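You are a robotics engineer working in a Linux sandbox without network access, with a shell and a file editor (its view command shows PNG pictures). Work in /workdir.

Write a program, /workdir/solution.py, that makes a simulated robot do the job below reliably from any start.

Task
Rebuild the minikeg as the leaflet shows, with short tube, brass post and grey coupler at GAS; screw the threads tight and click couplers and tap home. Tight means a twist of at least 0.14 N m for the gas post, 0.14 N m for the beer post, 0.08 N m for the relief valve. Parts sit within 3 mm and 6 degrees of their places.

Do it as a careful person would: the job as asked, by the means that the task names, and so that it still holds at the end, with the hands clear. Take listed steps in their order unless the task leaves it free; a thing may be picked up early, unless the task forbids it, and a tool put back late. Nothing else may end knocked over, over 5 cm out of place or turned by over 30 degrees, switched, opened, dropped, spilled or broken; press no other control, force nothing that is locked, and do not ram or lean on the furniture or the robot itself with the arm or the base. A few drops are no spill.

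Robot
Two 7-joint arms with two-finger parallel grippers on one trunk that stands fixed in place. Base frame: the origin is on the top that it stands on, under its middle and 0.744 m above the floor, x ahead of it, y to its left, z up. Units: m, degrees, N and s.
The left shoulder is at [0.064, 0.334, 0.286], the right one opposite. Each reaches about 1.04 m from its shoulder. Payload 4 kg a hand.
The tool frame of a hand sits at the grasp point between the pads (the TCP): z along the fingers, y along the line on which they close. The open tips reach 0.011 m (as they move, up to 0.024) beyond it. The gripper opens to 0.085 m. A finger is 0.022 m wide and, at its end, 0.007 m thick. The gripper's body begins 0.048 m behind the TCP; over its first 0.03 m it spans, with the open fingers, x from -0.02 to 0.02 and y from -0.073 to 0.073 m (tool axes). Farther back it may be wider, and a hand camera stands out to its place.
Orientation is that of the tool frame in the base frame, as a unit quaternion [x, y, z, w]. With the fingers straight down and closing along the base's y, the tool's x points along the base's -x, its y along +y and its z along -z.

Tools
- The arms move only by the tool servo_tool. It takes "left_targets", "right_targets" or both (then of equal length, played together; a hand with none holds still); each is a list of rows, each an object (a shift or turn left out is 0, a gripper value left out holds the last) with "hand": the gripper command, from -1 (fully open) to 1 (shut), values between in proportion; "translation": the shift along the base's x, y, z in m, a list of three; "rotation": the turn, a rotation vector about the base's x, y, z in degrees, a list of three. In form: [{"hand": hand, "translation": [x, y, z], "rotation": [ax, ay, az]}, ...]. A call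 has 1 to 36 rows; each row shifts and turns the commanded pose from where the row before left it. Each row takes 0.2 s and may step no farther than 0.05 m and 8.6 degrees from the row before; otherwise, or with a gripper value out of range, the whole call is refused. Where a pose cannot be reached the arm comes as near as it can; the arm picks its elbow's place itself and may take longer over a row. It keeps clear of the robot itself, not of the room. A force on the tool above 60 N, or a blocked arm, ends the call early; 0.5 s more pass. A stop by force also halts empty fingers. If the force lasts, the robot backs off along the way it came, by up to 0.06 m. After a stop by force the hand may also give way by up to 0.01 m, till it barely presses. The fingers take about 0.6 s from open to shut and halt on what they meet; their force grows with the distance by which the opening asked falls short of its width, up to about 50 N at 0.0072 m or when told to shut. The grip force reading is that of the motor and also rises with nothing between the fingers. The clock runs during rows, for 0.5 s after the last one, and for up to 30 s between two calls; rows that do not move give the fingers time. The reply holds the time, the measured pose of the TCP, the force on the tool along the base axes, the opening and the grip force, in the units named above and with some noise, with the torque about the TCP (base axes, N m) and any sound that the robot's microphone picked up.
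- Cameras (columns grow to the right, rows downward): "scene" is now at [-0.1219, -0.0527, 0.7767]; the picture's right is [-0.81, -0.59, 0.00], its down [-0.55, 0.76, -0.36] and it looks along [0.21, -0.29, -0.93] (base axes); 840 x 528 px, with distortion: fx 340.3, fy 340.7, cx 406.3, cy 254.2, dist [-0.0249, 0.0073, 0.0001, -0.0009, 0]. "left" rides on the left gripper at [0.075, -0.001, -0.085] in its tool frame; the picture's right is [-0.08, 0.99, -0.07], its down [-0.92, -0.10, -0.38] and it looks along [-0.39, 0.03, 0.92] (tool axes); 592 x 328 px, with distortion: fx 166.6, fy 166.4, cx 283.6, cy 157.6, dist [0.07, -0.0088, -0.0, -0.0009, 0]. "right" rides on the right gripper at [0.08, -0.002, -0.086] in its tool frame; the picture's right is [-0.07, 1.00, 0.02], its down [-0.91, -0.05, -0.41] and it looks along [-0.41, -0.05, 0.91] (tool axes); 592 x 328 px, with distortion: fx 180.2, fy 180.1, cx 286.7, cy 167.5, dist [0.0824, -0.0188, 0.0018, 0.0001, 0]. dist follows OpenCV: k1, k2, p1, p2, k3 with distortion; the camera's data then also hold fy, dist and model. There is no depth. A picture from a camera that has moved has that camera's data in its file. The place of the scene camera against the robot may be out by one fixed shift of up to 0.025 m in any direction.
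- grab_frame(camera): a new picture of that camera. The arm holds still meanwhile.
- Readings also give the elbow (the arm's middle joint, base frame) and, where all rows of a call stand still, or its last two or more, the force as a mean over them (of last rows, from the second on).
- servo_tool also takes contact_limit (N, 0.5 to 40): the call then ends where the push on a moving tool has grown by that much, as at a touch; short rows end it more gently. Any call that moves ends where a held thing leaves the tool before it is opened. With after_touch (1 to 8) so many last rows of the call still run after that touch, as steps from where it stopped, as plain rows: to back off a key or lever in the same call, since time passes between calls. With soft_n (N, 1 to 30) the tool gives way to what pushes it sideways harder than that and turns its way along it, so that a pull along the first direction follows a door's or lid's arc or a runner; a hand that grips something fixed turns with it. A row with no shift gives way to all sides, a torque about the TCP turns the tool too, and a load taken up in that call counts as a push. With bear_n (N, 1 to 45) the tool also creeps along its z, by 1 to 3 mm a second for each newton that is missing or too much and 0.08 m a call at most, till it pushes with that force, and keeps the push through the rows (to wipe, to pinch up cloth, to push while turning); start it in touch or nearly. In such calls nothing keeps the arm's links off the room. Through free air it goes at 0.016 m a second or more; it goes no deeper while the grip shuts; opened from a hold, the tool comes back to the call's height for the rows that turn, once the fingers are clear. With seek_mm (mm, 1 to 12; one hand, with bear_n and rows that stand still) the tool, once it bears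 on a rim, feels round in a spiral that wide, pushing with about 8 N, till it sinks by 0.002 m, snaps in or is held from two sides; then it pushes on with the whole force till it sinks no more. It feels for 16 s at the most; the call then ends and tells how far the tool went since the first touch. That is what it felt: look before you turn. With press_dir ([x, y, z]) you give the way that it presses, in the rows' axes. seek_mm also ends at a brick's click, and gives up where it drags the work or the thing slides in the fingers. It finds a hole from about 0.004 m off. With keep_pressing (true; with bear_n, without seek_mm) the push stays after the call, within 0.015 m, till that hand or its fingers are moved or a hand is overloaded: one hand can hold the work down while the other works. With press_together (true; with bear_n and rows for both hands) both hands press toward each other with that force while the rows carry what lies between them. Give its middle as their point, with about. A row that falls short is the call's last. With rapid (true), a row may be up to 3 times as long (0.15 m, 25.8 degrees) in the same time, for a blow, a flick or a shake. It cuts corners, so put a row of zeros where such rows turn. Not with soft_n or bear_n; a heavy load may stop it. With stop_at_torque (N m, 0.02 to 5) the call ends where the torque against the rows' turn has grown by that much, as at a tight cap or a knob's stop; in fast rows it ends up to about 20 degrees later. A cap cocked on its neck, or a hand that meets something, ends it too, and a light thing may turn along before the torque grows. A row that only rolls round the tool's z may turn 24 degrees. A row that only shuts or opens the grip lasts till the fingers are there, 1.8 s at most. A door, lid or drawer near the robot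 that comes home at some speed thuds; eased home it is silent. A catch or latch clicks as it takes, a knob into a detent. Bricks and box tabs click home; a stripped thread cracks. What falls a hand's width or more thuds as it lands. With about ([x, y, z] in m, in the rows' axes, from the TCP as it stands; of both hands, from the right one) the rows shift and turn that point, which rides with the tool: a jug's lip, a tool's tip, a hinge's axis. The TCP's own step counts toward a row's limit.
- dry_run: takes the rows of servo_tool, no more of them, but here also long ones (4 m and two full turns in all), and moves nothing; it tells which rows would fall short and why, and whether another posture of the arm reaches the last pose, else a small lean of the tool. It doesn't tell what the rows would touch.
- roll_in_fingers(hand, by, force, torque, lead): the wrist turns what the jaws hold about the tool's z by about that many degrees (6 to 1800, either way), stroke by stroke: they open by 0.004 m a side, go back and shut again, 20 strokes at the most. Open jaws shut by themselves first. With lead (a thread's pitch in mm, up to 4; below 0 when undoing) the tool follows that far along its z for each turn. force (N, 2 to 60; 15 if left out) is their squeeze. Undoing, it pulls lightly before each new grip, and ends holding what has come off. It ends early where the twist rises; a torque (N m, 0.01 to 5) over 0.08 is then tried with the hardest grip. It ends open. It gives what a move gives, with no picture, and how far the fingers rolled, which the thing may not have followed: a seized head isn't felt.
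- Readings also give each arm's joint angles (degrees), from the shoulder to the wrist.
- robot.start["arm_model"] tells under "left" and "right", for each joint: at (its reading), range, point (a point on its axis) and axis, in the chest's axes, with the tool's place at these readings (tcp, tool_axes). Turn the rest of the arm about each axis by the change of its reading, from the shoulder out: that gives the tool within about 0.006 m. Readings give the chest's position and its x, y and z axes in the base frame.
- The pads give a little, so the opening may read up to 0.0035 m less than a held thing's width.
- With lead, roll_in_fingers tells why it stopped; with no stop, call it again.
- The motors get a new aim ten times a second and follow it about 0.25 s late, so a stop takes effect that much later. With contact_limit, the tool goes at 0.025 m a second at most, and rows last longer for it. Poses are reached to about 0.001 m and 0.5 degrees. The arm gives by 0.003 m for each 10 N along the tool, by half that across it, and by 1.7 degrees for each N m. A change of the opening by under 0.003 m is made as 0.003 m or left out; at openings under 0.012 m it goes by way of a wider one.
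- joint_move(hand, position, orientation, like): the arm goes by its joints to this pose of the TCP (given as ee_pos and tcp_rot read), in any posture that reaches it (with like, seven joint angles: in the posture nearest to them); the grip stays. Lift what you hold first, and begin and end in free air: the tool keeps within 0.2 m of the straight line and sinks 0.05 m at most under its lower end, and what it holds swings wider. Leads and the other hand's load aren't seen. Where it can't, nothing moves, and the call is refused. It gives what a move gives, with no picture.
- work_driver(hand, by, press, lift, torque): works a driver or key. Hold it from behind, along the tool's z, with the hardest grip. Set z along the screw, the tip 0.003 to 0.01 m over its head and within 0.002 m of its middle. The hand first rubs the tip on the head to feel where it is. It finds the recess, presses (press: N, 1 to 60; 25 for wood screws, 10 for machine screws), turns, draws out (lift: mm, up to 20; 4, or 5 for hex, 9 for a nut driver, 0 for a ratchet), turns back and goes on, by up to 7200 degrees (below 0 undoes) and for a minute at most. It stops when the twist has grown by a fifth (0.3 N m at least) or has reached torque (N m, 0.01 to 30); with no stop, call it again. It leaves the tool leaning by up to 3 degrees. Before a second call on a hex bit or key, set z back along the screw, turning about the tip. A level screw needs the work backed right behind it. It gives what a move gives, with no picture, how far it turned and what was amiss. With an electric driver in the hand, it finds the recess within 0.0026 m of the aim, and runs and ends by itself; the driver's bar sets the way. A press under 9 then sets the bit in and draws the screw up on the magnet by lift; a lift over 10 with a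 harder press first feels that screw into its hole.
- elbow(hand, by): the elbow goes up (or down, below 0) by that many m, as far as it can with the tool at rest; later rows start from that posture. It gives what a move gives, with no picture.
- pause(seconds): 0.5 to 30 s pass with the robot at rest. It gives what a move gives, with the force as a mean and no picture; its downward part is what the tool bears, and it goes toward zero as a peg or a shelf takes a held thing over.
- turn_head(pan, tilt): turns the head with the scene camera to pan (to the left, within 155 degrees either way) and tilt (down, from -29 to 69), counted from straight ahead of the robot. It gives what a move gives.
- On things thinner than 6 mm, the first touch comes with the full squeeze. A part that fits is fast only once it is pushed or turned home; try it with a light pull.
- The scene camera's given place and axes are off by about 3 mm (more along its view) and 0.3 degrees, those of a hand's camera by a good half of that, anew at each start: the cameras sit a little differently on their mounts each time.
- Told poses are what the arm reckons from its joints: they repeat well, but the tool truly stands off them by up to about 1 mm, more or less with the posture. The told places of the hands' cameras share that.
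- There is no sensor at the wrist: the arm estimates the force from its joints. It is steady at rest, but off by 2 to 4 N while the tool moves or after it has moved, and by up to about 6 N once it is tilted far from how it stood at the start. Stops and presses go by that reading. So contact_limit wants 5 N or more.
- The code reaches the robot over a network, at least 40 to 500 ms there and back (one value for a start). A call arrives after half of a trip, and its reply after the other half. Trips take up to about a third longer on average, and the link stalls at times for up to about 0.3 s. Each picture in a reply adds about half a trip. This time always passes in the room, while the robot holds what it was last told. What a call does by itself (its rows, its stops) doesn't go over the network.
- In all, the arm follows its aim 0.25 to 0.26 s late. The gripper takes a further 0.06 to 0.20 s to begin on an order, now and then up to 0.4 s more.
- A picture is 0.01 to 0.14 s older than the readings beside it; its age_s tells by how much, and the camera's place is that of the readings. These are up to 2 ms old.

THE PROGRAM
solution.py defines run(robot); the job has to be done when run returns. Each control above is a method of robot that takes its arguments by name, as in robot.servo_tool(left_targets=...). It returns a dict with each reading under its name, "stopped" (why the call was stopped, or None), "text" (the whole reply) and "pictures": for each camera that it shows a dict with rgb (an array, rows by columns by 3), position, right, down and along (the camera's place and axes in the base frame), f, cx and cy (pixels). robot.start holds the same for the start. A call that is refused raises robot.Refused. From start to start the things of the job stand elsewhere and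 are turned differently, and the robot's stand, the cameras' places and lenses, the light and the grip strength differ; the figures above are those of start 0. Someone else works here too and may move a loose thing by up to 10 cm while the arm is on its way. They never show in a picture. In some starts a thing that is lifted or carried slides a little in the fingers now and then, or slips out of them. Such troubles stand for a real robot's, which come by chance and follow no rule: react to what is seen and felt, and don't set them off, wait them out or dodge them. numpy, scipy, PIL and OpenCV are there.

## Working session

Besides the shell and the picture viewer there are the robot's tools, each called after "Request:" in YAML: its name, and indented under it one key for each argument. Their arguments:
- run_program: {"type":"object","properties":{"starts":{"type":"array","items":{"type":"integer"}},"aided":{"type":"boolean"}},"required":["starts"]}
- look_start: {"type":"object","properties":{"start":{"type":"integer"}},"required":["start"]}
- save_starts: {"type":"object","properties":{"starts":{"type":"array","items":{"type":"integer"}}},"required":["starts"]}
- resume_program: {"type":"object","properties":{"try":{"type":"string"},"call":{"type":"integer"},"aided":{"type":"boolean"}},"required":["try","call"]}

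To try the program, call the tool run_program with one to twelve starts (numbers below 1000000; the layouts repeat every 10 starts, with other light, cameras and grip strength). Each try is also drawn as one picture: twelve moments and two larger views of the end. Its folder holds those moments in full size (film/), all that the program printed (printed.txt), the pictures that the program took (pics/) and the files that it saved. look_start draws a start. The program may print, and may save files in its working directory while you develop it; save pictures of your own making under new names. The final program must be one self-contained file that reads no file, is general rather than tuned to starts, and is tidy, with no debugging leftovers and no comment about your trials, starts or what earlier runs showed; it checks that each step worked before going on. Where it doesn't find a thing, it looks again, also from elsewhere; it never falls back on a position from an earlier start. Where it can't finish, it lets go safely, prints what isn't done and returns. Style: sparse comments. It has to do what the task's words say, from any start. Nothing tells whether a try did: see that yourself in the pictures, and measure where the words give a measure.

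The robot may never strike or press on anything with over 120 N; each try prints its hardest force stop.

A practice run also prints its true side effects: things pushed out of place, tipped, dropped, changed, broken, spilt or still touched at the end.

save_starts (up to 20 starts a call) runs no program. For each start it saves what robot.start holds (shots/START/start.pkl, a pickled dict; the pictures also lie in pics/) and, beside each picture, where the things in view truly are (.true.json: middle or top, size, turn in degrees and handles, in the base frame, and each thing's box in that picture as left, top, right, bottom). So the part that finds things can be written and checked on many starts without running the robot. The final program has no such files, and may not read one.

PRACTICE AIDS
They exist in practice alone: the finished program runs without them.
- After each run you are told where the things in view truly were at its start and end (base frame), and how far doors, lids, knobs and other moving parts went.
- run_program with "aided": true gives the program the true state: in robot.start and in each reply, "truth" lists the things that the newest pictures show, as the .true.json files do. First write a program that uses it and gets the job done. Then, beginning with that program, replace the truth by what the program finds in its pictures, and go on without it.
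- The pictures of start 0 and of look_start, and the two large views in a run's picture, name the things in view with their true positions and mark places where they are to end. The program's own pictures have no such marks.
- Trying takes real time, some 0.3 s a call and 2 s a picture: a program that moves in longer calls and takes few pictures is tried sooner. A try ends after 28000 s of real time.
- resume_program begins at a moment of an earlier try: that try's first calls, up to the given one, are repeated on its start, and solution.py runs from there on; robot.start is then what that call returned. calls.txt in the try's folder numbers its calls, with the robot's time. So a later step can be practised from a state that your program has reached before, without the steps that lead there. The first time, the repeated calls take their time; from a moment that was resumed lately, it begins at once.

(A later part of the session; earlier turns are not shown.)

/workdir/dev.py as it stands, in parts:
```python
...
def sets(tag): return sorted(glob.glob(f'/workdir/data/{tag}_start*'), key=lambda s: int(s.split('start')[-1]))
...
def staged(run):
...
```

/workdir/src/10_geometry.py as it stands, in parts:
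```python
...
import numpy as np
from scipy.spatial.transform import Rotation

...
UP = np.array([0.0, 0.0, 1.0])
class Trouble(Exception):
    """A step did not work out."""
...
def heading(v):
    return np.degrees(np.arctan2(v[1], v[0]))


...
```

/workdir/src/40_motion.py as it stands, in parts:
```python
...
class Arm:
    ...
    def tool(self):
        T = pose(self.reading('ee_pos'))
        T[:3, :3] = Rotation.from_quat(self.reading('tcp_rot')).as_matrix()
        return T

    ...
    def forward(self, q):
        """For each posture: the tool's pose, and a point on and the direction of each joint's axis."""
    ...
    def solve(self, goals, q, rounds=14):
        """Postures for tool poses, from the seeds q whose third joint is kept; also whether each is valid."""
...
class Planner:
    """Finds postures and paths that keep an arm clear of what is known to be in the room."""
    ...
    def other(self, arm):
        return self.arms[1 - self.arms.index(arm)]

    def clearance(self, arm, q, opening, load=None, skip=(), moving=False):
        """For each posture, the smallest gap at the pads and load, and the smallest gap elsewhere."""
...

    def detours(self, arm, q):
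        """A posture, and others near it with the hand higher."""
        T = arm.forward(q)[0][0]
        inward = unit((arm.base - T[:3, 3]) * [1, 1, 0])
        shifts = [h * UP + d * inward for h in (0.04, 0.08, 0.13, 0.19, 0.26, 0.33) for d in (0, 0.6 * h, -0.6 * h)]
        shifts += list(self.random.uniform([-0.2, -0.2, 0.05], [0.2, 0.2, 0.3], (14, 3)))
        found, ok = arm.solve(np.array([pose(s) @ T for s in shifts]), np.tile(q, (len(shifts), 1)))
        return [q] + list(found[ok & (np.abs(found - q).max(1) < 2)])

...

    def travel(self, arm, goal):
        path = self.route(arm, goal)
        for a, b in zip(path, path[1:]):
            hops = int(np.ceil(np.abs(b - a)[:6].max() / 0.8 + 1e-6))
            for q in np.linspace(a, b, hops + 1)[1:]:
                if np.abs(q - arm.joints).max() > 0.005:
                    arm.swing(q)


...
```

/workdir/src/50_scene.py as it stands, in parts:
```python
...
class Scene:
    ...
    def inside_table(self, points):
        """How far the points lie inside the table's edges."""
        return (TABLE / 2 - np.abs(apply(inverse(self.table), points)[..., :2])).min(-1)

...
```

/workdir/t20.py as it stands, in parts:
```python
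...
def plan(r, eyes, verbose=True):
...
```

```bash
cd /workdir && cat src/70_*.py; cat dev.py; cat t20.py; cat src/rec.py src/e5.py; cat mk.sh; cat o1.txt o2.txt
```

```text
# ---------------------------------------------------------------- taking hold of parts

# Where a part is gripped: height along its axis, width there, and how far the fingertips may reach past that point (mm).
STANDING_GRIP = {'relief valve': (18, 20, 6), 'short tube': (43.3, 16, 4), 'long tube': (126.3, 16, 4), 'poppet': (31, 5.8, 8),
                 'gas post': (15, 26, 9), 'beer post': (15, 26, 9), 'gas coupler': (24, 28.8, 10), 'beer coupler': (24, 28.8, 10),
                 'tap': (28, 19.8, 8)}
LYING_GRIP = {'relief valve': (18, 20, 7), 'short tube': (27, 8.6, 5), 'long tube': (105, 8.6, 5), 'poppet': (21, 12, 4),
              'gas post': (16, 30, 7), 'beer post': (16, 30, 7), 'gas coupler': (14, 33, 6), 'beer coupler': (25, 28.8, 8),
              'tap': (56, 13, 5)}
SLIM, SPOUTED = ('short tube', 'long tube', 'poppet', 'tap'), ('gas coupler', 'tap')
TWISTS = {'relief valve': 0.12, 'gas post': 0.2, 'beer post': 0.2}
PAD_HALF, SLACK, HOVER = 11 * MM, 14 * MM, 0.07


@dataclass
class Grip:
    """A way to hold a part: the part's pose in the tool's frame, its width between the pads, and the opening to come in with."""
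    kind: str
    T: np.ndarray
    width: float
    opening: float
    cost: float

    @property
    def slant(self):
        """Degrees between the hand and the part's axis; zero from straight above its top."""
        return degrees_between(self.T[:3, 2], -UP)

    def free_length(self):
        """How far the part's foot stands out below the fingertips."""
        return apply(inverse(self.T), [[x, 0, tip_reach(self.width)] for x in (-PAD_HALF, PAD_HALF)])[:, 2].min()

    def can_stand(self):
        """Whether the hand can stand the part on the table."""
        balls = hand_balls(self.opening)
        return self.kind not in ('long tube', 'tap') and (apply(inverse(self.T), balls[:, :3])[:, 2] - balls[:, 3]).min() > 2 * MM


def make_grips(part, options, slack):
    """Grips from a band on the part, the direction of the hand's x, its lean and its cant, leaving out those too near the table."""
    found, floor = [], part.foot + part.buried
    for height, width, past, direction, lean, cant, cost in options:
        tool = from_above(apply(part.T, [0, 0, height * MM]), direction) @ spin('x', cant) @ spin('y', lean)
        dip = np.abs(tool[2, :2]) @ [PAD_HALF, (width * MM + slack) / 2 + 7 * MM]
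        past = min(past * MM, (tool[2, 3] - floor - 1.5 * MM - dip) / -tool[2, 2])
        if past > 1.4 * MM:
            held = inverse(tool @ pose([0, 0, past - tip_reach(width * MM)])) @ part.T
            found.append(Grip(part.kind, held, width * MM, width * MM + slack, cost + np.clip(1 - past / (4 * MM), 0, 1)))
    return found


def grips(part, slack, cants=(0,)):
    """The ways to grip a resting part across its axis."""
    kind, axis = part.kind, part.T[:3, 2]
    if abs(axis[2]) < 0.7:
        leans = (0, 10, -10, 20, -20, 30, -30, 40, -40)
        return make_grips(part, [(*LYING_GRIP[kind], heading(axis) + turn, lean, cant, abs(cant) / 20)
                                 for turn in (0, 180) for lean in leans for cant in cants], slack)
    band, leans = STANDING_GRIP[kind], (0, 15, -15, 30, -30, 45, 60)
    if axis[2] < 0:
        band, leans = (min(band[0], LENGTH[kind] / MM - 15), 8.6 if 'tube' in kind else band[1], 2), (60, 70)
    turns = (0, 180) if kind in SPOUTED else range(0, 360, 60 if 'post' in kind else 30)
    return make_grips(part, [(*band, heading(part.T[:3, 0]) + turn, lean, 0, abs(lean) / 40) for turn in turns for lean in leans], slack)


def awkward_grips(part):
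    """Grips for a part that lies hemmed in: with the hand canted, or from end to end."""
    if abs(part.T[2, 2]) > 0.7:
        return []
    length = LENGTH[part.kind] / MM
    ends = [(length / 2, length, 7, heading(part.T[:3, 2]) + turn, lean, 0, 3) for turn in (90, 270) for lean in range(-40, 41, 10)]
    return grips(part, SLACK / 2, (10, -10, 20, -20)) + make_grips(part, ends * (part.kind not in SLIM), SLACK / 2)


def laid_down(grip):
    """The part's orientation once the hand has tipped it on to its side."""
    axis = grip.T[:3, 2]
    lean = (np.degrees(np.arctan2(axis[2], axis[0])) + 90) % 180 - 90
    return from_above([0, 0, 0], 0) @ spin('y', lean) @ grip.T


@dataclass
class Move:
    """A way to pick a part up, and the poses in which it may be set down; none if it goes to the keg."""
    way: Approach
    grip: Grip
    places: list = None


class Tactics:
    """Chooses the arm, the grip and, where needed, a place on the table to change the grip."""

    def __init__(self, planner):
        self.planner, self.arms, self.scene = planner, planner.arms, planner.scene

    def pickups(self, part, options):
        moves = []
        for opening in {grip.opening for grip in options}:
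            alike = [grip for grip in options if grip.opening == opening]
            for arm in self.arms:
                ways = self.planner.approaches(arm, [part.T @ inverse(g.T) for g in alike], opening, HOVER, skip=[part])
                moves += [Move(way, alike[way.index]) for way in ways]
        return sorted(moves, key=lambda move: move.way.cost + move.grip.cost)

    def setdowns(self, arm, grip, places, skip=()):
        return self.planner.approaches(arm, [T @ inverse(grip.T) for T in places], grip.opening, HOVER, grip, skip)

    def stroke(self, arm, posture, opening, seat):
        """Degrees, in whole flats of a hexagon, by which the hand is free to roll clockwise from a posture."""
        postures = posture + np.outer(np.radians(np.arange(0, 131, 10)), np.eye(7)[6]) * np.sign(arm.axes[6] @ arm.tool_axes[:, 2])
        gaps = np.minimum(*self.planner.clearance(arm, postures, opening, None, self.scene.below(seat)))
        free = (gaps > 0) & (np.abs(postures[:, 6]) < arm.high[6] - 0.1)
        return max(np.cumprod(free).sum() - 2, 0) // 6 * 60

    def fittings(self, arm, grip, seat):
        """Ways to bring a held part to its seat."""
        if grip.slant > (95 if grip.kind in SLIM else 1) or abs(grip.T[1, 2]) > 0.3:
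            return []
        lowest = max(seat.home, seat.rim + 1.5 - grip.free_length() / MM) if grip.kind in SLIM else seat.home
        turns = [0] if grip.kind in SPOUTED and grip.slant < 1 else range(0, 360, 15)
        goals = [seat.at(self.scene, lowest) @ spin('z', turn) @ inverse(grip.T) for turn in turns]
        ways = self.planner.approaches(arm, goals, grip.opening, (seat.clear - lowest) * MM + 0.03, grip, self.scene.below(seat))
        if grip.kind in TWISTS:
            strokes = [self.stroke(arm, way.posture, grip.opening, seat) for way in ways]
            ways = [replace(way, cost=way.cost + 240 / stroke) for way, stroke in zip(ways, strokes) if stroke]
        return sorted(ways, key=lambda way: way.cost)

    def spots(self, part, count=8):
        """Clear places on the table, the roomiest first."""
        points = apply(self.scene.table, disc(0.7, 0.025))
        points = points[(self.scene.inside_table(points) > 0.08) & (points[:, 0] > 0.1)]
        points[:, 2] = self.scene.table_z
        things = self.scene.obstacles([part]) + MAST + [column(arm.base, 0.2, 0.3) for arm in self.arms]
        room = np.min([o.distance(points + 0.02 * UP) for o in things] + [self.scene.inside_table(points) - 0.03], axis=0)
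        reach = np.array([flat_distance(points, arm.base) for arm in self.arms])
        worth = np.minimum(room, 0.1) - 0.15 * np.abs(reach - 0.45).mean(0) - 0.03 * flat_distance(points, part.middle)
        roomy = room > LENGTH[part.kind] / 2 + 0.02
        chosen = []
        for point in points[roomy][np.argsort(-worth[roomy])]:
            if len(chosen) < count and all(flat_distance(point, other) > 0.09 for other in chosen):
                chosen.append(point)
        return chosen

    def choose(self, part, seat):
        """The best next move for a part; awkward grips come last."""
        for options in (grips(part, SLACK), grips(part, SLACK / 2), awkward_grips(part)):
            moves = self.pickups(part, options)
            move = moves and (self.to_seat(moves, seat) or self.to_stand(part, moves, seat) or self.to_lie(part, moves, seat))
            if move:
                return move
        raise Trouble(f'no way to pick up the {part.kind}')

    def to_seat(self, moves, seat):
        rated = []
        for move in sorted(moves, key=lambda move: move.way.cost + move.grip.cost + 9 * (move.grip.slant > 1)):
            ways = self.fittings(move.way.arm, move.grip, seat) if sum(m.way.arm is move.way.arm for _, m in rated) < 2 else []
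            if ways:
                rated.append((move.way.cost + move.grip.cost + 9 * (move.grip.slant > 1) + ways[0].cost, move))
        return min(rated, key=lambda option: option[0], default=(0, None))[1]

    def reachable(self, part, places, takers):
        """Those of the places from which one of the arms can take the part with its grip."""
        good = {way.index for arm, grip in takers for way in self.setdowns(arm, grip, places, [part])}
        return [places[i] for i in sorted(good)]

    def to_stand(self, part, moves, seat):
        """A move that stands the part where a hand can take it straight to its seat."""
        moves = [move for move in moves if move.grip.can_stand()]
        if not moves:
            return None
        upright = [grip for grip in grips(Part(part.kind, np.eye(4)), SLACK) if grip.slant < 1]
        takers = [(arm, grip) for arm in self.arms for grip in upright[::len(upright) // 2] if self.fittings(arm, grip, seat)]
        places = self.reachable(part, [pose(spot) @ spin('z', turn) for spot in self.spots(part) for turn in range(0, 360, 30)], takers)
        return next((replace(move, places=places) for move in moves if self.setdowns(move.way.arm, move.grip, places, [part])), None)

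    def to_lie(self, part, moves, seat):
        """A move that lays the part where a hand can take it with a better grip."""
        spots = self.spots(part)
        for move in moves[:12]:
            lying = Part(part.kind, part.T if abs(part.T[2, 2]) < 0.7 else laid_down(move.grip))
            lying = Part(part.kind, pose([*-lying.middle[:2], -lying.foot]) @ lying.T)
            places = [pose(spot) @ spin('z', turn) @ lying.T for spot in spots for turn in range(0, 360, 30)]
            places = [places[way.index] for way in self.setdowns(move.way.arm, move.grip, places, [part])]
            takers = [(arm, grip) for arm in self.arms for grip in grips(lying, SLACK)
                      if places and (grip.can_stand() or self.fittings(arm, grip, seat))]
            places = self.reachable(part, places, takers)
            if places:
                return replace(move, places=places)
        return None
import glob, pickle, sys, os
for _f in sorted(glob.glob('/workdir/src/[1-8][0-9]_*.py')):
    exec(compile(open(_f).read(), _f, 'exec'))
def tool_of(r, h):
    T = pose(r[h + '_ee_pos']); T[:3, :3] = Rotation.from_quat(r[h + '_tcp_rot']).as_matrix(); return T
def load0(f, h):
    d = pickle.load(open(f, 'rb')); v = View(d, tool_of(d['read'], h) if h != 'scene' else None); v.d = d; return v
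def overlay(v, items, at, half=45, sc=4, gamma=0.8, label='', flip=False, edges=False):
    u = v.project(np.array(at)); s = -sc if flip else sc
    M = np.array([[s, 0, sc * half - s * u[0]], [0, s, sc * half - s * u[1]]], float)
    src = v.rgb[:, :, ::-1]
    if edges:
        e = v.tensor[..., 0] + v.tensor[..., 2]; src = np.repeat((255 * e / (e + 12))[..., None], 3, 2)
    im = cv2.warpAffine(np.ascontiguousarray(src), M, (int(2 * half * sc),) * 2, flags=cv2.INTER_CUBIC)
    im = (255 * np.clip(im / 255., 0, 1) ** gamma).astype(np.uint8)
    for solids, T in items:
        _, uv, n, w, outer = v.edges_of(solids, T)
        ok = sample(v.usable, uv) > 0.9
        for p, o, k in zip(uv @ M[:, :2].T + M[:, 2], outer, ok):
            x, y = np.round(p).astype(int)
            if 0 <= x < im.shape[1] - 1 and 0 <= y < im.shape[0] - 1: im[y:y + 1, x:x + 1] = ((0, 255, 0) if o else (255, 255, 0)) if k else (0, 0, 255)
    cv2.putText(im, label, (3, 14), 0, 0.45, (0, 255, 255), 1)
    return im
def grid(ims, n):
    ims = list(ims)
    while len(ims) % n: ims.append(ims[0] * 0)
    return np.vstack([np.hstack(ims[i:i + n]) for i in range(0, len(ims), n)])
import json
from PIL import Image
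def sets(tag): return sorted(glob.glob(f'/workdir/data/{tag}_start*'), key=lambda s: int(s.split('start')[-1]))
CAMFIX = pickle.load(open('/workdir/camfix.pkl', 'rb'))
def picture_files(run):
    return [f for f in sorted(glob.glob(run + '/pics/*.png'), key=lambda f: int(os.path.basename(f).split('_')[0])) if not os.path.basename(f).startswith('000_')]
def read_picture(f):
    d = json.load(open(f[:-4] + '.json')); d['rgb'] = np.array(Image.open(f).convert('RGB')); return d
def load_set(run, want=lambda p: True, fixed=True):
    rec = pickle.load(open(run + '/rec.pkl', 'rb')); out = []
    files = picture_files(run); assert len(files) == len(rec['pics']), (len(files), len(rec['pics']))
    for f, p in zip(files, rec['pics']):
        if not want(p): continue
        h = p['camera']; d = read_picture(f)
        v = View(d, tool_of(p['read'], h) if h != 'scene' else None); v.cam, v.tag, v.read, v.truth, v.file, v.d = h, p['tag'], p['read'], p['truth'], f, d
        v.opening = p['read'].get(h + '_gripper_width'); out.append(v)
        if h != 'scene' and fixed:
            v.T = v.tool @ CAMFIX[run[-2:], h] @ inverse(v.tool) @ v.T
            v.mask(finger_boxes(v.tool, v.opening), 0)
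    return out, list(rec['truth'].values())
KIND = {'short dip tube': 'short tube', 'long dip tube': 'long tube', 'keg tap': 'tap'}
np.set_printoptions(precision=2, suppress=True, linewidth=170)
def closeups(run):
    V, truth = load_set(run, lambda p: '[' in p['tag'])
    z = [t for t in truth if t['name'] == 'party minikeg'][0]['foot_top_z'][0]
    for t in truth:
        W = [v for v in V if v.tag == t['name'] + str(t['centre'])]
        if W: yield KIND.get(t['name'], t['name']), t, W, z

class FakeRobot:
    Refused = RuntimeError
def fake(run):
    rec = pickle.load(open(run + '/rec.pkl', 'rb')); r = FakeRobot(); r.start = rec['start']; link = Link(r)
    return link, [Arm(link, 'left'), Arm(link, 'right')]
def layout_truth(run):
    n = int(run.split('start')[-1]) % 10
    return list(pickle.load(open(glob.glob(f'/workdir/runs/00[67]_start2{n}')[0] + '/rec.pkl', 'rb'))['truth'].values())
class Sim(FakeRobot):
    """kinematic stand-in with dummy pictures"""
    def joint_move(self, hand, position, orientation, like):
        self.t += np.abs(np.array(like) - self.link.readings[hand + '_joint angles']).max() / 17 + 1
        return {'stopped': None, hand + '_ee_pos': position, hand + '_tcp_rot': orientation, hand + '_joint angles': like}
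    def grab_frame(self, camera):
        p = dict(self.start['pictures'][camera]); self.t += 0.5; self.n += 1
        if camera != 'scene':
            M = tool_of(self.link.readings, camera) @ inverse(tool_of(self.start, camera))
            p['position'] = apply(M, p['position'])
            for k in ('right', 'down', 'along'): p[k] = M[:3, :3] @ p[k]
        return {'pictures': {camera: p}, 'stopped': None}
def sim(run):
    rec = pickle.load(open(run + '/rec.pkl', 'rb')); r = Sim(); r.start = rec['start']; link = r.link = Link(r); r.t = r.n = 0
    arms = [Arm(link, 'left'), Arm(link, 'right')]; scene = Scene(); planner = Planner(arms, scene); eyes = Eyes(link, arms, planner)
    if 'scene' in rec: scene.table_z, scene.table, scene.leaflet, scene.keg = rec['scene']
    return r, eyes, rec

def load_new(run, want=lambda p: True):
    """views of an e5 data set, masked as the program would; and the scene"""
    r, eyes, rec = sim(run); files = picture_files(run); assert len(files) == len(rec['pics']); out = []
    for a in eyes.arms: a.camera_fix = rec['fix'][a.name]
    for f, p in zip(files, rec['pics']):
        if p['camera'] == 'scene' or not want(p): continue
        eyes.link.readings.update(p['read']); eyes.picture = lambda c: read_picture(f)
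        v = eyes.from_hand(eyes.arms[p['camera'] == 'right'], eyes.scene.table_z); v.tag, v.truth, v.file = p['tag'], p['truth'], f; out.append(v)
    return out, eyes.scene
def load_closeups(run):
    V, scene = load_new(run, lambda p: '[' in p['tag']); scene.blocks = [Obstacle(*b) for b in pickle.load(open(run + '/blocks.pkl', 'rb'))]
    for t in layout_truth(run):
        W = [v for v in V if v.tag == t['name'] + str(t['centre'])]
        if W and 'block' not in t['name']: yield KIND.get(t['name'], t['name']), t, W, scene
def staged(run):
    r, eyes, rec = sim(run); scene = eyes.scene; scene.blocks = [Obstacle(*b) for b in pickle.load(open(run + '/blocks.pkl', 'rb'))]
    F = pickle.load(open('/workdir/fits0.pkl', 'rb')) + pickle.load(open('/workdir/fits1.pkl', 'rb'))
    for f in F:
        if f[0] == run:
            if f[1] == f[2]: scene.loose.append(Part(f[1], f[3], f[4]))
            else:
                t = [t for t in layout_truth(run) if t['name'] == f[1]][0]; scene.loose.append(Part(f[1], pose([*t['centre'][:2], scene.table_z]) @ resting(f[1], 90, 0)))
    for a in eyes.arms: eyes.park(a)
    return r, eyes
from dev import *
import time
def plan(r, eyes, verbose=True):
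    sc = eyes.scene; T = Tactics(eyes.planner); log = []
    for seat in STEPS:
        part = [p for p in sc.loose if p.kind == seat.kind][0]; line = seat.kind.replace(' ', '')[:6] + ':'
        try:
            for i in range(5):
                m = T.choose(part, seat); arm = m.way.arm; eyes.link.readings[arm.name + '_gripper_width'] = m.grip.opening
                line += f' {arm.name[0]}{m.grip.slant:.0f}' + '!' * (m.grip.opening - m.grip.width < .01) + 'E' * bool(m.grip.cost >= 3)
                eyes.go(m.way); sc.loose.remove(part); arm.load = m.grip
                if m.places is None:
                    w = T.fittings(arm, m.grip, seat)[0]; eyes.go(w); arm.load = None
                    if seat.kind in TWISTS: line += f'/{T.stroke(arm, w.posture, m.grip.opening, seat)}'
                    break
                w = T.setdowns(arm, m.grip, m.places)[0]; eyes.go(w); arm.load = None; part = Part(part.kind, m.places[w.index]); sc.loose.append(part)
            else: line += ' LOOP'
        except Trouble as e:
            line += ' ' + str(e).upper()
            for a in eyes.arms: a.load = None
            if part in sc.loose: sc.loose.remove(part)
        sc.fitted.append(Part(seat.kind, seat.at(sc, seat.home))); log.append(line)
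    return log
if __name__ == '__main__':
    for run in sets('016')[int(sys.argv[1])::2]:
        r, eyes = staged(run); t0 = time.time()
        print(run[-2:], ' | '.join(plan(r, eyes)), round(r.t), round(time.time() - t0))


import pickle, time as _time
REC = dict(pics=[], truth={}, tag='', calls=[], n=0)
_call = Link.call
def _logged(self, control, **a):
    REC['n'] += 1
    reply = _call(self, control, **a)
    for t in reply.get('truth') or []:
        REC['truth'][t['name'] + (str(t['centre']) if t['name'] == 'poppet' else '')] = t
    if control == 'grab_frame':
        REC['pics'].append(dict(camera=a['camera'], tag=REC['tag'], truth=reply.get('truth'), read={k: v for k, v in self.readings.items() if k.endswith(('ee_pos', 'tcp_rot', 'width', 'angles', 'clock'))}))
    extra = [l for l in reply.get('text', '').split('\n') if l and not l.startswith(('clock', 'left_', 'right_', 'chest ', 'head pan', 'left joints allow', 'right joints allow', 'stops so far'))]
    if extra and control != 'grab_frame': print('   [%d %s]' % (REC['n'], control), ' | '.join(extra)[:500])
    if reply.get('stopped') and not extra: print('   stop:', control, reply['stopped'][:260])
    return reply
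Link.call = _logged
def dump(): pickle.dump({k: v for k, v in REC.items()}, open('rec.pkl', 'wb'))
def truth_scene(scene):
    scene.blocks, scene.loose, scene.unknown = [], [], []
    for t in REC['truth'].values():
        n, c = t['name'], np.array(t['centre'])
        if n == 'party minikeg':
            scene.table_z = t['foot_top_z'][0]; scene.keg = pose([c[0], c[1], scene.table_z]) @ spin('z', t['yaw'])
        elif n == 'leaflet':
            scene.leaflet = pose([c[0], c[1], t['foot_top_z'][0]]) @ spin('z', t['yaw'] - 90) @ pose([0.0965, 0, 0])
        elif 'block' in n:
            scene.blocks.append(Obstacle(pose(c) @ spin('z', t['yaw']) @ spin('x', t['tilt']), np.array(t['size']) / 2))
        else:
            scene.unknown.append(column([c[0], c[1], -0.01], max(t['size'][:2] if t['tilt'] < 45 else t['size']) / 2, t['foot_top_z'][1] + 0.01))
    scene.table = pose([0.1 if scene.leaflet is None or scene.leaflet[0, 0] > 0 else 0.3, scene.keg[1, 3], 0])

def run(robot):
    try: collect(robot)
    finally: dump()
def collect(robot):
    link = Link(robot); arms = [Arm(link, 'left'), Arm(link, 'right')]; scene = Scene(); planner = Planner(arms, scene); eyes = Eyes(link, arms, planner); survey = Survey(eyes)
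    REC['start'] = {k: v for k, v in robot.start.items()}
    REC['tag'] = 'keg'; views = survey.room(); print('room', link.readings['clock'], len(views), np.round(scene.keg[:3, 3] * 1000, 1))
    K = REC['truth']['party minikeg']
    for n in range(20, 30):
        import glob
        T = pickle.load(open(glob.glob(f'/workdir/runs/00[67]_start{n}')[0] + '/rec.pkl', 'rb'))['truth']
        if np.linalg.norm(np.subtract(T['party minikeg']['centre'], K['centre'])) < 0.003: break
    t = T['leaflet']; L = pose([*t['centre'][:2], scene.table_z]) @ spin('z', t['yaw'] - 90) @ pose([0.0965, 0, 0])
    print('leaflet error', np.round((scene.leaflet - L)[:3, 3] * 1000)); scene.leaflet = L
    REC['scene'] = (scene.table_z, scene.table, scene.leaflet, scene.keg); REC['fix'] = {a.name: a.camera_fix for a in arms}
    scene.unknown = [column([0, 0, 0], 2, 0.135)]
    REC['tag'] = 'survey'; views = eyes.sweep(scene.keg[:3, 3], 0.53, views, 12); print('survey', link.readings['clock'], len(views))
    keep = REC['scene']; REC['truth'] = dict(T); truth_scene(scene); scene.table_z, scene.table, scene.leaflet, scene.keg = keep
    for t in sorted(T.values(), key=lambda t: t['centre'][1]):
        if t['name'] in ('party minikeg', 'leaflet', 'high oak block'): continue
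        REC['tag'] = t['name'] + str(t['centre']); views = []
        p = np.array(t['centre']); p[2] = max(p[2], t['foot_top_z'][1] - 0.025) + 0.03 * ('block' in t['name'])
        for slant in (15, 35):
            try: views.append(eyes.look(p, 0.145, slant, None, views))
            except Trouble as e: print(t['name'], e)
#!/bin/bash
cd /workdir; cat src/[1-9][0-9]_*.py "$@" > solution.py; python3 -m py_compile solution.py && wc -l solution.py
30 relief: r110 r60 r0/120 | shortt: r0 | longtu: l0 | poppet: r0 | poppet: l0 | gaspos: r60 r0/120 | beerpo: r120 r60 r0/120 | gascou: r63 r0 | beerco: r114 r64 r0 | tap: l0 319 13
32 relief: r70 r60 r0/120 | shortt: r0 | longtu: r0 | poppet: r0 | poppet: r0 | gaspos: r110 r60 NO CLEAR PATH FOR THE RIGHT ARM | beerpo: r60 r0/120 | gascou: r64 r0 | beerco: r64 r0 | tap: r0 241 12
34 relief: r60 r0/120 | shortt: r60 | longtu: r15 | poppet: r0 | poppet: r0 | gaspos: r60 r0/120 | beerpo: r60 l0/120 | gascou: r64 r0 | beerco: r74 r64 r0 | tap: r0 290 12
36 relief: r90 r60 r0/120 | shortt: r0 | longtu: r0 | poppet: r0 | poppet: r0 | gaspos: r60 r0/120 | beerpo: l60 l0/120 | gascou: r114 r63 r0 | beerco: r64 r0 | tap: r0 275 12
38 relief: r60 r0/120 | shortt: r15 | longtu: r0 | poppet: r0 | poppet: r0 | gaspos: r60 r0/120 | beerpo: r60 r0/120 | gascou: r63 NO CLEAR PATH FOR THE RIGHT ARM | beerco: r64 r0 | tap: r0 222 11
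31 relief: r50 r0/120 | shortt: r0 | longtu: r0 | poppet: r0 | poppet: r0 | gaspos: r110 l50 l0/120 | beerpo: r100 r60 r0/120 | gascou: r64 NO CLEAR PATH FOR THE RIGHT ARM | beerco: r64 NO CLEAR PATH FOR THE RIGHT ARM | tap: r0 238 16
Traceback (most recent call last):
  File "/workdir/t20.py", line 27, in <module>
    print(run[-2:], ' | '.join(plan(r, eyes)), round(r.t), round(time.time() - t0))
                               ~~~~^^^^^^^^^
  File "/workdir/t20.py", line 10, in plan
    line += f' {arm.name[0]}{m.grip.slant:.0f}' + '!' * (m.grip.opening - m.grip.width < .01) + 'E' * bool(m.grip.cost >= 3)
                                                  ~~~~^~~~~~~~~~~~~~~~~~~~~~~~~~~~~~~~~~~~~~~
TypeError: can't multiply sequence by non-int of type 'numpy.bool'
```

```bash
cd /workdir && sed -i "s/'!' \* (m.grip.opening - m.grip.width < .01)/'!' * bool(m.grip.opening - m.grip.width < .01)/" t20.py && cat > t21.py <<'EOF'
from dev import *
from t20 import plan
_route = Planner.route
def route(self, arm, goal):
    try: return _route(self, arm, goal)
    except Trouble:
        print('FAIL', arm.name, 'load', arm.load and arm.load.kind, 'open', arm.opening)
        for q in (arm.joints, goal):
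            print('  ', np.degrees(q).round(), arm.forward(q)[0][0][:3, 3], np.array(self.clearance(arm, q[None], arm.opening, arm.load, moving=True)).ravel() * 1000, self.scene.inside_table(arm.forward(q)[0][0][:3, 3]), len(self.detours(arm, q)))
        raise
Planner.route = route
for run in sets('016'):
    if run[-2:] in sys.argv[1:]:
        r, eyes = staged(run); print(run[-2:], ' | '.join(plan(r, eyes)), round(r.t))
EOF
(python3 t21.py 31 33 35 > o1.txt 2>&1 & python3 t21.py 32 38 37 39 > o2.txt 2>&1; wait); cat o1.txt o2.txt
```

```text
FAIL right load gas coupler open 0.047
   [-36.  34.   0. 116.  10.  59.  10.] [ 0.23 -0.51  0.09] [ 69.46 100.37] 0.18687034900524174 28
   [ 39.  73.   0.  53. -66.  78. 124.] [0.38 0.29 0.08] [60.05 73.34] 0.1133717642560711 27
FAIL right load beer coupler open 0.042800000000000005
   [ 24.  46.   0.  89. -30.  63. -46.] [ 0.42 -0.01  0.09] [69.26 93.09] 0.048376886099624206 28
   [  11.   59.   30.  103.   17.   72. -145.] [ 0.28 -0.54  0.09] [60.05 82.79] 0.1384224109774792 29
31 relief: r50 r0/120 | shortt: r0 | longtu: r0 | poppet: r0 | poppet: r0 | gaspos: r110 l50 l0/120 | beerpo: r100 r60 r0/120 | gascou: r64 NO CLEAR PATH FOR THE RIGHT ARM | beerco: r64 NO CLEAR PATH FOR THE RIGHT ARM | tap: r0 239
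FAIL right load poppet open 0.026000000000000002
   [ 79.  46.   0.  78.  -0.  56. -78.] [0.16 0.23 0.1 ] [63.23 39.11] 0.2333443271180818 24
   [130.  82.  65.  87.  10.  90.  66.] [ 0.22 -0.01  0.21] [28.5  12.88] 0.27140467134397506 26
FAIL right load None open 0.037
   [-60.   3.   0.  93.  -0.  83.  -0.] [ 0.23 -0.62  0.36] [258.55 199.22] 0.13964261904797748 13
   [ 93.  44.   0.  84.  -2.  72. -94.] [0.03 0.11 0.1 ] [21.47 14.91] 0.08824072004792721 25
33 relief: r90!E r60 r0/120 | shortt: r30 | longtu: l0 | poppet: r90 NO CLEAR PATH FOR THE RIGHT ARM | poppet: l15 | gaspos: r90! NO CLEAR PATH FOR THE RIGHT ARM | beerpo: l70 r60 r0/120 | gascou: r104 r63 r0 | beerco: l64 l0 | tap: r0 350
FAIL left load None open 0.034
   [-60.   3.   0.  93.   0.  83.  30.] [0.23 0.62 0.36] [249.79 205.37] -0.11599253128202902 15
   [ 82.  77.  65.  16. -62.  96.  53.] [ 0.24 -0.37  0.09] [38.39 23.76] 0.18875947037706609 11
35 relief: l90 NO CLEAR PATH FOR THE LEFT ARM | shortt: r15 | longtu: r0 | poppet: r0 | poppet: r0 | gaspos: l60 l0/120 | beerpo: r60 l0/120 | gascou: r64 l0 | beerco: r64 l0 | tap: r0 294
FAIL right load gas post open 0.044
   [ -63.   27.    0.  136. -129.   16.  -28.] [ 0.31 -0.68  0.09] [67.99 60.96] 0.15029368274311378 19
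   [ 35.  66.   0.  67. -52.  86. 138.] [0.33 0.16 0.09] [67.99 73.98] 0.1125910149328313 26
32 relief: r70 r60 r0/120 | shortt: r0 | longtu: r0 | poppet: r0 | poppet: r0 | gaspos: r110 r60 NO CLEAR PATH FOR THE RIGHT ARM | beerpo: r60 r0/120 | gascou: r64 r0 | beerco: r64 r0 | tap: r0 240
37 relief: r90! r60 r0/120 | shortt: r0 | longtu: r15 | poppet: r0 | poppet: r0 | gaspos: l60 r0/120 | beerpo: r120 r120 r120 r120 r120 LOOP | gascou: r63 r0 | beerco: r64 r0 | tap: r0 242
FAIL right load gas coupler open 0.047
   [ -50.   26.    0.  135. -122.   15.  -33.] [ 0.39 -0.61  0.1 ] [69.81 93.06] 0.15024541137163416 24
   [ 37.  68.   0.  65. -66.  76. 131.] [0.37 0.25 0.09] [60.05 73.34] 0.13978584224795315 29
38 relief: r60 r0/120 | shortt: r15 | longtu: r0 | poppet: r0 | poppet: r0 | gaspos: r60 r0/120 | beerpo: r60 r0/120 | gascou: r63 NO CLEAR PATH FOR THE RIGHT ARM | beerco: r64 r0 | tap: r0 221
39 relief: r60 r0/120 | shortt: r15 | longtu: r0 | poppet: r0 | poppet: r0 | gaspos: r60 r0/120 | beerpo: r60 l0/120 | gascou: r64 r0 | beerco: r124 r54 r0 | tap: r0 272
```

```bash
cd /workdir && python3 - <<'EOF'
import re
s = open('src/40_motion.py').read()
a = s.index('    def detours(self, arm, q):'); b = s.index('    def travel(self, arm, goal):')
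new = '''    def detours(self, arm, start, goal, count):
        """Postures over those given and between them, with the hand higher."""
        shares = np.r_[np.zeros(4), np.ones(4), np.clip(self.random.uniform(-0.4, 1.4, count), 0, 1)][:, None]
        shifts = np.vstack([np.outer([0.04, 0.09, 0.15, 0.22] * 2, UP), self.random.uniform([-0.15, -0.15, 0.03], [0.15, 0.15, 0.35], (count, 3))])
        seeds = start + shares * (goal - start)
        poses, (first, last) = arm.forward(seeds)[0], arm.forward([start, goal])[0][:, :3, 3]
        poses[:, :3, 3] = first + shares * (last - first) + shifts
        found, ok = arm.solve(poses, seeds)
        return np.vstack([seeds[-count // 8:], found[ok & (np.abs(found - seeds).max(1) < 2)]])

    def route(self, arm, goal):
        """Postures to pass on the way to a posture; a load stays over the table."""
        ends = np.array([arm.joints, goal])
        reach = np.array([0.6, 0.6, 0.3, 0.55, 0.25, 0.33, 0.1])

        def gaps(q):
            return np.minimum(*self.clearance(arm, q, arm.opening, arm.load, moving=True))
        end_gaps, end_places = gaps(ends), arm.forward(ends)[0][:, :3, 3]
        border = -np.inf if arm.load is None else min(0.03, self.scene.inside_table(end_places).min() - 0.01)

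        def free(q):
            places = arm.forward(q)[0][:, :3, 3]
            apart = np.linalg.norm(places[:, None] - end_places, axis=2)
            wanted = np.minimum(0.025, (np.minimum(end_gaps, 0.02) - 0.003 + 0.2 * apart).min(1))
            return (gaps(q) > wanted) & (arm.load is None or self.scene.inside_table(places) > border)

        for count in (60, 120, 240):
            vias = self.detours(arm, *ends, count)
            nodes = np.vstack([ends, vias[free(vias)]])
            lengths = np.linalg.norm((nodes[:, None] - nodes) * reach, axis=2) + 0.08
            passed = set()
            for _ in range(2 * count):
                before, path = dijkstra(lengths, indices=1, return_predecessors=True)[1], [0]
                while before[path[-1]] >= 0:
                    a, b = path[-1], before[path[-1]]
                    if (a, b) not in passed and not free(np.linspace(nodes[a], nodes[b], 3 + int(lengths[a, b] / 0.015))).all():
                        lengths[a, b] = lengths[b, a] = np.inf
                        lengths[max(a, b), :] += 0.05 * (max(a, b) > 1)
                        break
                    passed.add((a, b))
                    path.append(b)
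                if path[-1] == 1:
                    return nodes[path]
        raise Trouble(f'no clear path for the {arm.name} arm')

'''
s = s[:a] + new + s[b:]
open('src/40_motion.py', 'w').write(s)
s = open('src/10_geometry.py').read()
s = s.replace("from scipy.spatial.transform import Rotation", "from scipy.sparse.csgraph import dijkstra\nfrom scipy.spatial.transform import Rotation")
open('src/10_geometry.py', 'w').write(s)
EOF
cat > t21.py <<'EOF'
from dev import *
from t20 import plan
import time
_route = Planner.route
ST = []
def route(self, arm, goal):
    t0 = time.time()
    try: p = _route(self, arm, goal); ST.append((len(p), time.time() - t0)); return p
    except Trouble:
        print('FAIL', arm.name, 'load', arm.load and arm.load.kind, 'open', arm.opening, time.time() - t0)
        for q in (arm.joints, goal):
            print('  ', np.degrees(q).round(), arm.forward(q)[0][0][:3, 3], np.array(self.clearance(arm, q[None], arm.opening, arm.load, moving=True)).ravel() * 1000, self.scene.inside_table(arm.forward(q)[0][0][:3, 3]))
        raise
Planner.route = route
for run in sets('016'):
    if run[-2:] in sys.argv[1:]:
        ST.clear(); r, eyes = staged(run); print(run[-2:], ' | '.join(plan(r, eyes)), round(r.t), np.max(ST, 0), np.mean(ST, 0))
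EOF
(python3 t21.py 31 33 35 > o1.txt 2>&1 & python3 t21.py 32 38 37 39 > o2.txt 2>&1; wait); cat o1.txt o2.txt
```

```text
FAIL right load beer coupler open 0.042800000000000005 6.47416353225708
   [ 24.  46.   0.  89. -30.  63. -46.] [ 0.42 -0.01  0.09] [69.26 93.09] 0.048376886099624206
   [  11.   59.   30.  103.   17.   72. -145.] [ 0.28 -0.54  0.09] [60.05 82.79] 0.1384224109774792
31 relief: r50 r0/120 | shortt: r0 | longtu: r0 | poppet: r0 | poppet: r0 | gaspos: r110 l50 l0/120 | beerpo: r100 r60 r0/120 | gascou: r64 r0 | beerco: r64 NO CLEAR PATH FOR THE RIGHT ARM | tap: r0 259 [3.   0.82] [2.57 0.11]
FAIL right load poppet open 0.026000000000000002 5.701404333114624
   [ 79.  46.   0.  78.  -0.  56. -78.] [0.16 0.23 0.1 ] [63.23 39.11] 0.2333443271180818
   [130.  82.  65.  87.  10.  90.  66.] [ 0.22 -0.01  0.21] [28.5  12.88] 0.27140467134397506
FAIL right load None open 0.037 8.007843255996704
   [-60.   3.   0.  93.  -0.  83.  -0.] [ 0.23 -0.62  0.36] [258.55 199.22] 0.13964261904797748
   [ 93.  44.   0.  84.  -2.  72. -94.] [0.03 0.11 0.1 ] [21.47 14.91] 0.08824072004792721
33 relief: r90!E r60 r0/120 | shortt: r30 | longtu: l0 | poppet: r90 NO CLEAR PATH FOR THE RIGHT ARM | poppet: l15 | gaspos: r90! NO CLEAR PATH FOR THE RIGHT ARM | beerpo: l70 r60 r0/120 | gascou: r104 r63 r0 | beerco: l64 l0 | tap: r0 336 [4.  2.3] [2.65 0.16]
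35 relief: l90 l60 l0/120 | shortt: l15 | longtu: l0 | poppet: r0 | poppet: r0 | gaspos: l60 l0/120 | beerpo: r60 l0/120 | gascou: r64 l0 | beerco: r64 l0 | tap: r0 347 [3.  4.3] [2.35 0.21]
FAIL right load gas post open 0.044 8.931120872497559
   [ -63.   27.    0.  136. -129.   16.  -28.] [ 0.31 -0.68  0.09] [67.99 60.96] 0.15029368274311378
   [ 35.  66.   0.  67. -52.  86. 138.] [0.33 0.16 0.09] [67.99 73.98] 0.1125910149328313
32 relief: r70 r60 r0/120 | shortt: r0 | longtu: r0 | poppet: r0 | poppet: r0 | gaspos: r110 r60 NO CLEAR PATH FOR THE RIGHT ARM | beerpo: r60 r0/120 | gascou: r64 r0 | beerco: r64 r0 | tap: r0 231 [3.   0.28] [2.58 0.09]
37 relief: r90! r60 r0/120 | shortt: r0 | longtu: r15 | poppet: r0 | poppet: r0 | gaspos: l60 r0/120 | beerpo: r120 r120 r120 r120 r120 LOOP | gascou: r63 r0 | beerco: r64 r0 | tap: r0 234 [3.   0.15] [2.45 0.07]
FAIL right load gas coupler open 0.047 8.431878089904785
   [ -50.   26.    0.  135. -122.   15.  -33.] [ 0.39 -0.61  0.1 ] [69.81 93.06] 0.15024541137163416
   [ 37.  68.   0.  65. -66.  76. 131.] [0.37 0.25 0.09] [60.05 73.34] 0.13978584224795315
38 relief: r60 r0/120 | shortt: r15 | longtu: r0 | poppet: r0 | poppet: r0 | gaspos: r60 r0/120 | beerpo: r60 r0/120 | gascou: r63 NO CLEAR PATH FOR THE RIGHT ARM | beerco: r64 r0 | tap: r0 218 [3.   0.23] [2.66 0.09]
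39 relief: r60 r0/120 | shortt: r15 | longtu: r0 | poppet: r0 | poppet: r0 | gaspos: r60 r0/120 | beerpo: r60 l0/120 | gascou: r64 r0 | beerco: r124 r54 r0 | tap: r0 263 [3.   0.35] [2.56 0.08]
```

```bash
cd /workdir && cat > t22.py <<'EOF'
from dev import *
from t20 import plan
_route = Planner.route
def route(self, arm, goal):
    try: return _route(self, arm, goal)
    except Trouble:
        print('FAIL', arm.name, 'load', arm.load and arm.load.kind, 'other', self.other(arm).tool[:3, 3], 'table', self.scene.table[:3, 3], heading(self.scene.table[:3, 0]))
        q = np.linspace(arm.joints, goal, 14)
        P = arm.forward(q)[0][:, :3, 3]
        print(np.column_stack([P, np.array(self.clearance(arm, q, arm.opening, arm.load, moving=True)).T * 1000, self.scene.inside_table(P)]))
        v = self.detours(arm, arm.joints, goal, 60); print(len(v))
        raise
Planner.route = route
for run in sets('016'):
    if run[-2:] in sys.argv[1:]:
        r, eyes = staged(run); print(run[-2:], ' | '.join(plan(r, eyes)), round(r.t))
EOF
(python3 t22.py 31 33 > o1.txt 2>&1 & python3 t22.py 32 > o2.txt 2>&1; wait); cat o1.txt o2.txt
```

```text
FAIL right load beer coupler other [0.23 0.62 0.36] table [ 0.07 -0.25 -0.01] -5.23463515648376
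[[  0.42  -0.01   0.09  69.26  93.09   0.05]
 [  0.42  -0.06   0.07  48.9   62.05   0.04]
 [  0.42  -0.1    0.06  31.56  33.53   0.04]
 [  0.41  -0.15   0.04  17.37   7.81   0.04]
 [  0.41  -0.19   0.03 -10.78 -14.99   0.04]
 [  0.4   -0.24   0.03 -34.27 -35.35   0.05]
 [  0.39  -0.28   0.03 -36.95 -42.5    0.05]
 [  0.38  -0.32   0.03 -27.15 -34.12   0.06]
 [  0.36  -0.37   0.03  -3.18 -21.56   0.07]
 [  0.35  -0.4    0.04   3.03  -3.47   0.08]
 [  0.33  -0.44   0.05  12.58  17.91   0.1 ]
 [  0.31  -0.48   0.06  25.39  41.14   0.11]
 [  0.3   -0.51   0.08  41.27  65.39   0.12]
 [  0.28  -0.54   0.09  60.05  82.79   0.14]]
66
31 relief: r50 r0/120 | shortt: r0 | longtu: r0 | poppet: r0 | poppet: r0 | gaspos: r110 l50 l0/120 | beerpo: r100 r60 r0/120 | gascou: r64 r0 | beerco: r64 NO CLEAR PATH FOR THE RIGHT ARM | tap: r0 259
FAIL right load poppet other [0.23 0.62 0.36] table [ 0.33 -0.05 -0.  ] 4.318898676126856
[[  0.16   0.23   0.1   63.23  39.11   0.23]
 [  0.17   0.19   0.07  35.02  27.5    0.24]
 [  0.18   0.16   0.05  12.15  17.22   0.24]
 [  0.19   0.13   0.03  -3.87   8.44   0.25]
 [  0.2    0.11   0.03 -13.61   1.31   0.26]
 [  0.21   0.08   0.03  -1.62  -4.06   0.27]
 [  0.22   0.06   0.03   5.56 -16.34   0.28]
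 [  0.23   0.04   0.05  -5.69 -42.57   0.29]
 [  0.24   0.03   0.07 -17.8  -67.18   0.3 ]
 [  0.25   0.01   0.09 -29.14 -72.84   0.3 ]
 [  0.25   0.01   0.12 -33.43 -49.96   0.3 ]
 [  0.24   0.     0.14 -18.64 -23.27   0.3 ]
 [  0.23  -0.     0.17   3.29   3.94   0.29]
 [  0.22  -0.01   0.21  28.5   12.88   0.27]]
48
FAIL right load None other [0.23 0.62 0.36] table [ 0.33 -0.05 -0.  ] 4.318898676126856
[[  0.23  -0.62   0.36 258.55 199.22   0.14]
 [  0.29  -0.59   0.34 258.34 206.29   0.17]
 [  0.35  -0.54   0.33 236.51 214.17   0.21]
 [  0.4   -0.48   0.31 218.78 212.76   0.26]
 [  0.44  -0.41   0.29 215.08 166.14   0.29]
 [  0.45  -0.33   0.28 222.92 135.32   0.27]
 [  0.45  -0.25   0.26 198.87 122.81   0.26]
 [  0.44  -0.17   0.24 122.85  91.82   0.27]
 [  0.4   -0.09   0.21  77.25  64.78   0.3 ]
 [  0.35  -0.02   0.19  43.39  55.18   0.35]
 [  0.28   0.04   0.17  17.66  33.62   0.34]
 [  0.2    0.08   0.15  28.78  37.65   0.26]
 [  0.12   0.1    0.12  46.39  36.88   0.18]
 [  0.03   0.11   0.1   21.47  14.91   0.09]]
57
33 relief: r90!E r60 r0/120 | shortt: r30 | longtu: l0 | poppet: r90 NO CLEAR PATH FOR THE RIGHT ARM | poppet: l15 | gaspos: r90! NO CLEAR PATH FOR THE RIGHT ARM | beerpo: l70 r60 r0/120 | gascou: r104 r63 r0 | beerco: l64 l0 | tap: r0 339
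FAIL right load gas post other [0.23 0.62 0.36] table [ 0.08 -0.31 -0.  ] 1.247919104402623
[[  0.31  -0.68   0.09  67.99  60.96   0.15]
 [  0.4   -0.67   0.1   79.98  92.     0.06]
 [  0.49  -0.63   0.12  90.16 102.6   -0.03]
 [  0.57  -0.56   0.13  97.6  111.85  -0.11]
 [  0.63  -0.48   0.13 104.43 114.03  -0.17]
 [  0.67  -0.39   0.14 110.31 115.48  -0.21]
 [  0.68  -0.29   0.15 114.89 116.19  -0.23]
 [  0.68  -0.19   0.15 115.4  116.07  -0.23]
 [  0.65  -0.09   0.14 113.34 114.91  -0.2 ]
 [  0.6   -0.01   0.14 109.29 112.5   -0.15]
 [  0.54   0.06   0.13 103.29 108.59  -0.09]
 [  0.47   0.11   0.12  95.43 103.04  -0.03]
 [  0.4    0.14   0.1   83.05  95.89   0.04]
 [  0.33   0.16   0.09  67.99  73.98   0.11]]
60
32 relief: r70 r60 r0/120 | shortt: r0 | longtu: r0 | poppet: r0 | poppet: r0 | gaspos: r110 r60 NO CLEAR PATH FOR THE RIGHT ARM | beerpo: r60 r0/120 | gascou: r64 r0 | beerco: r64 r0 | tap: r0 230
```

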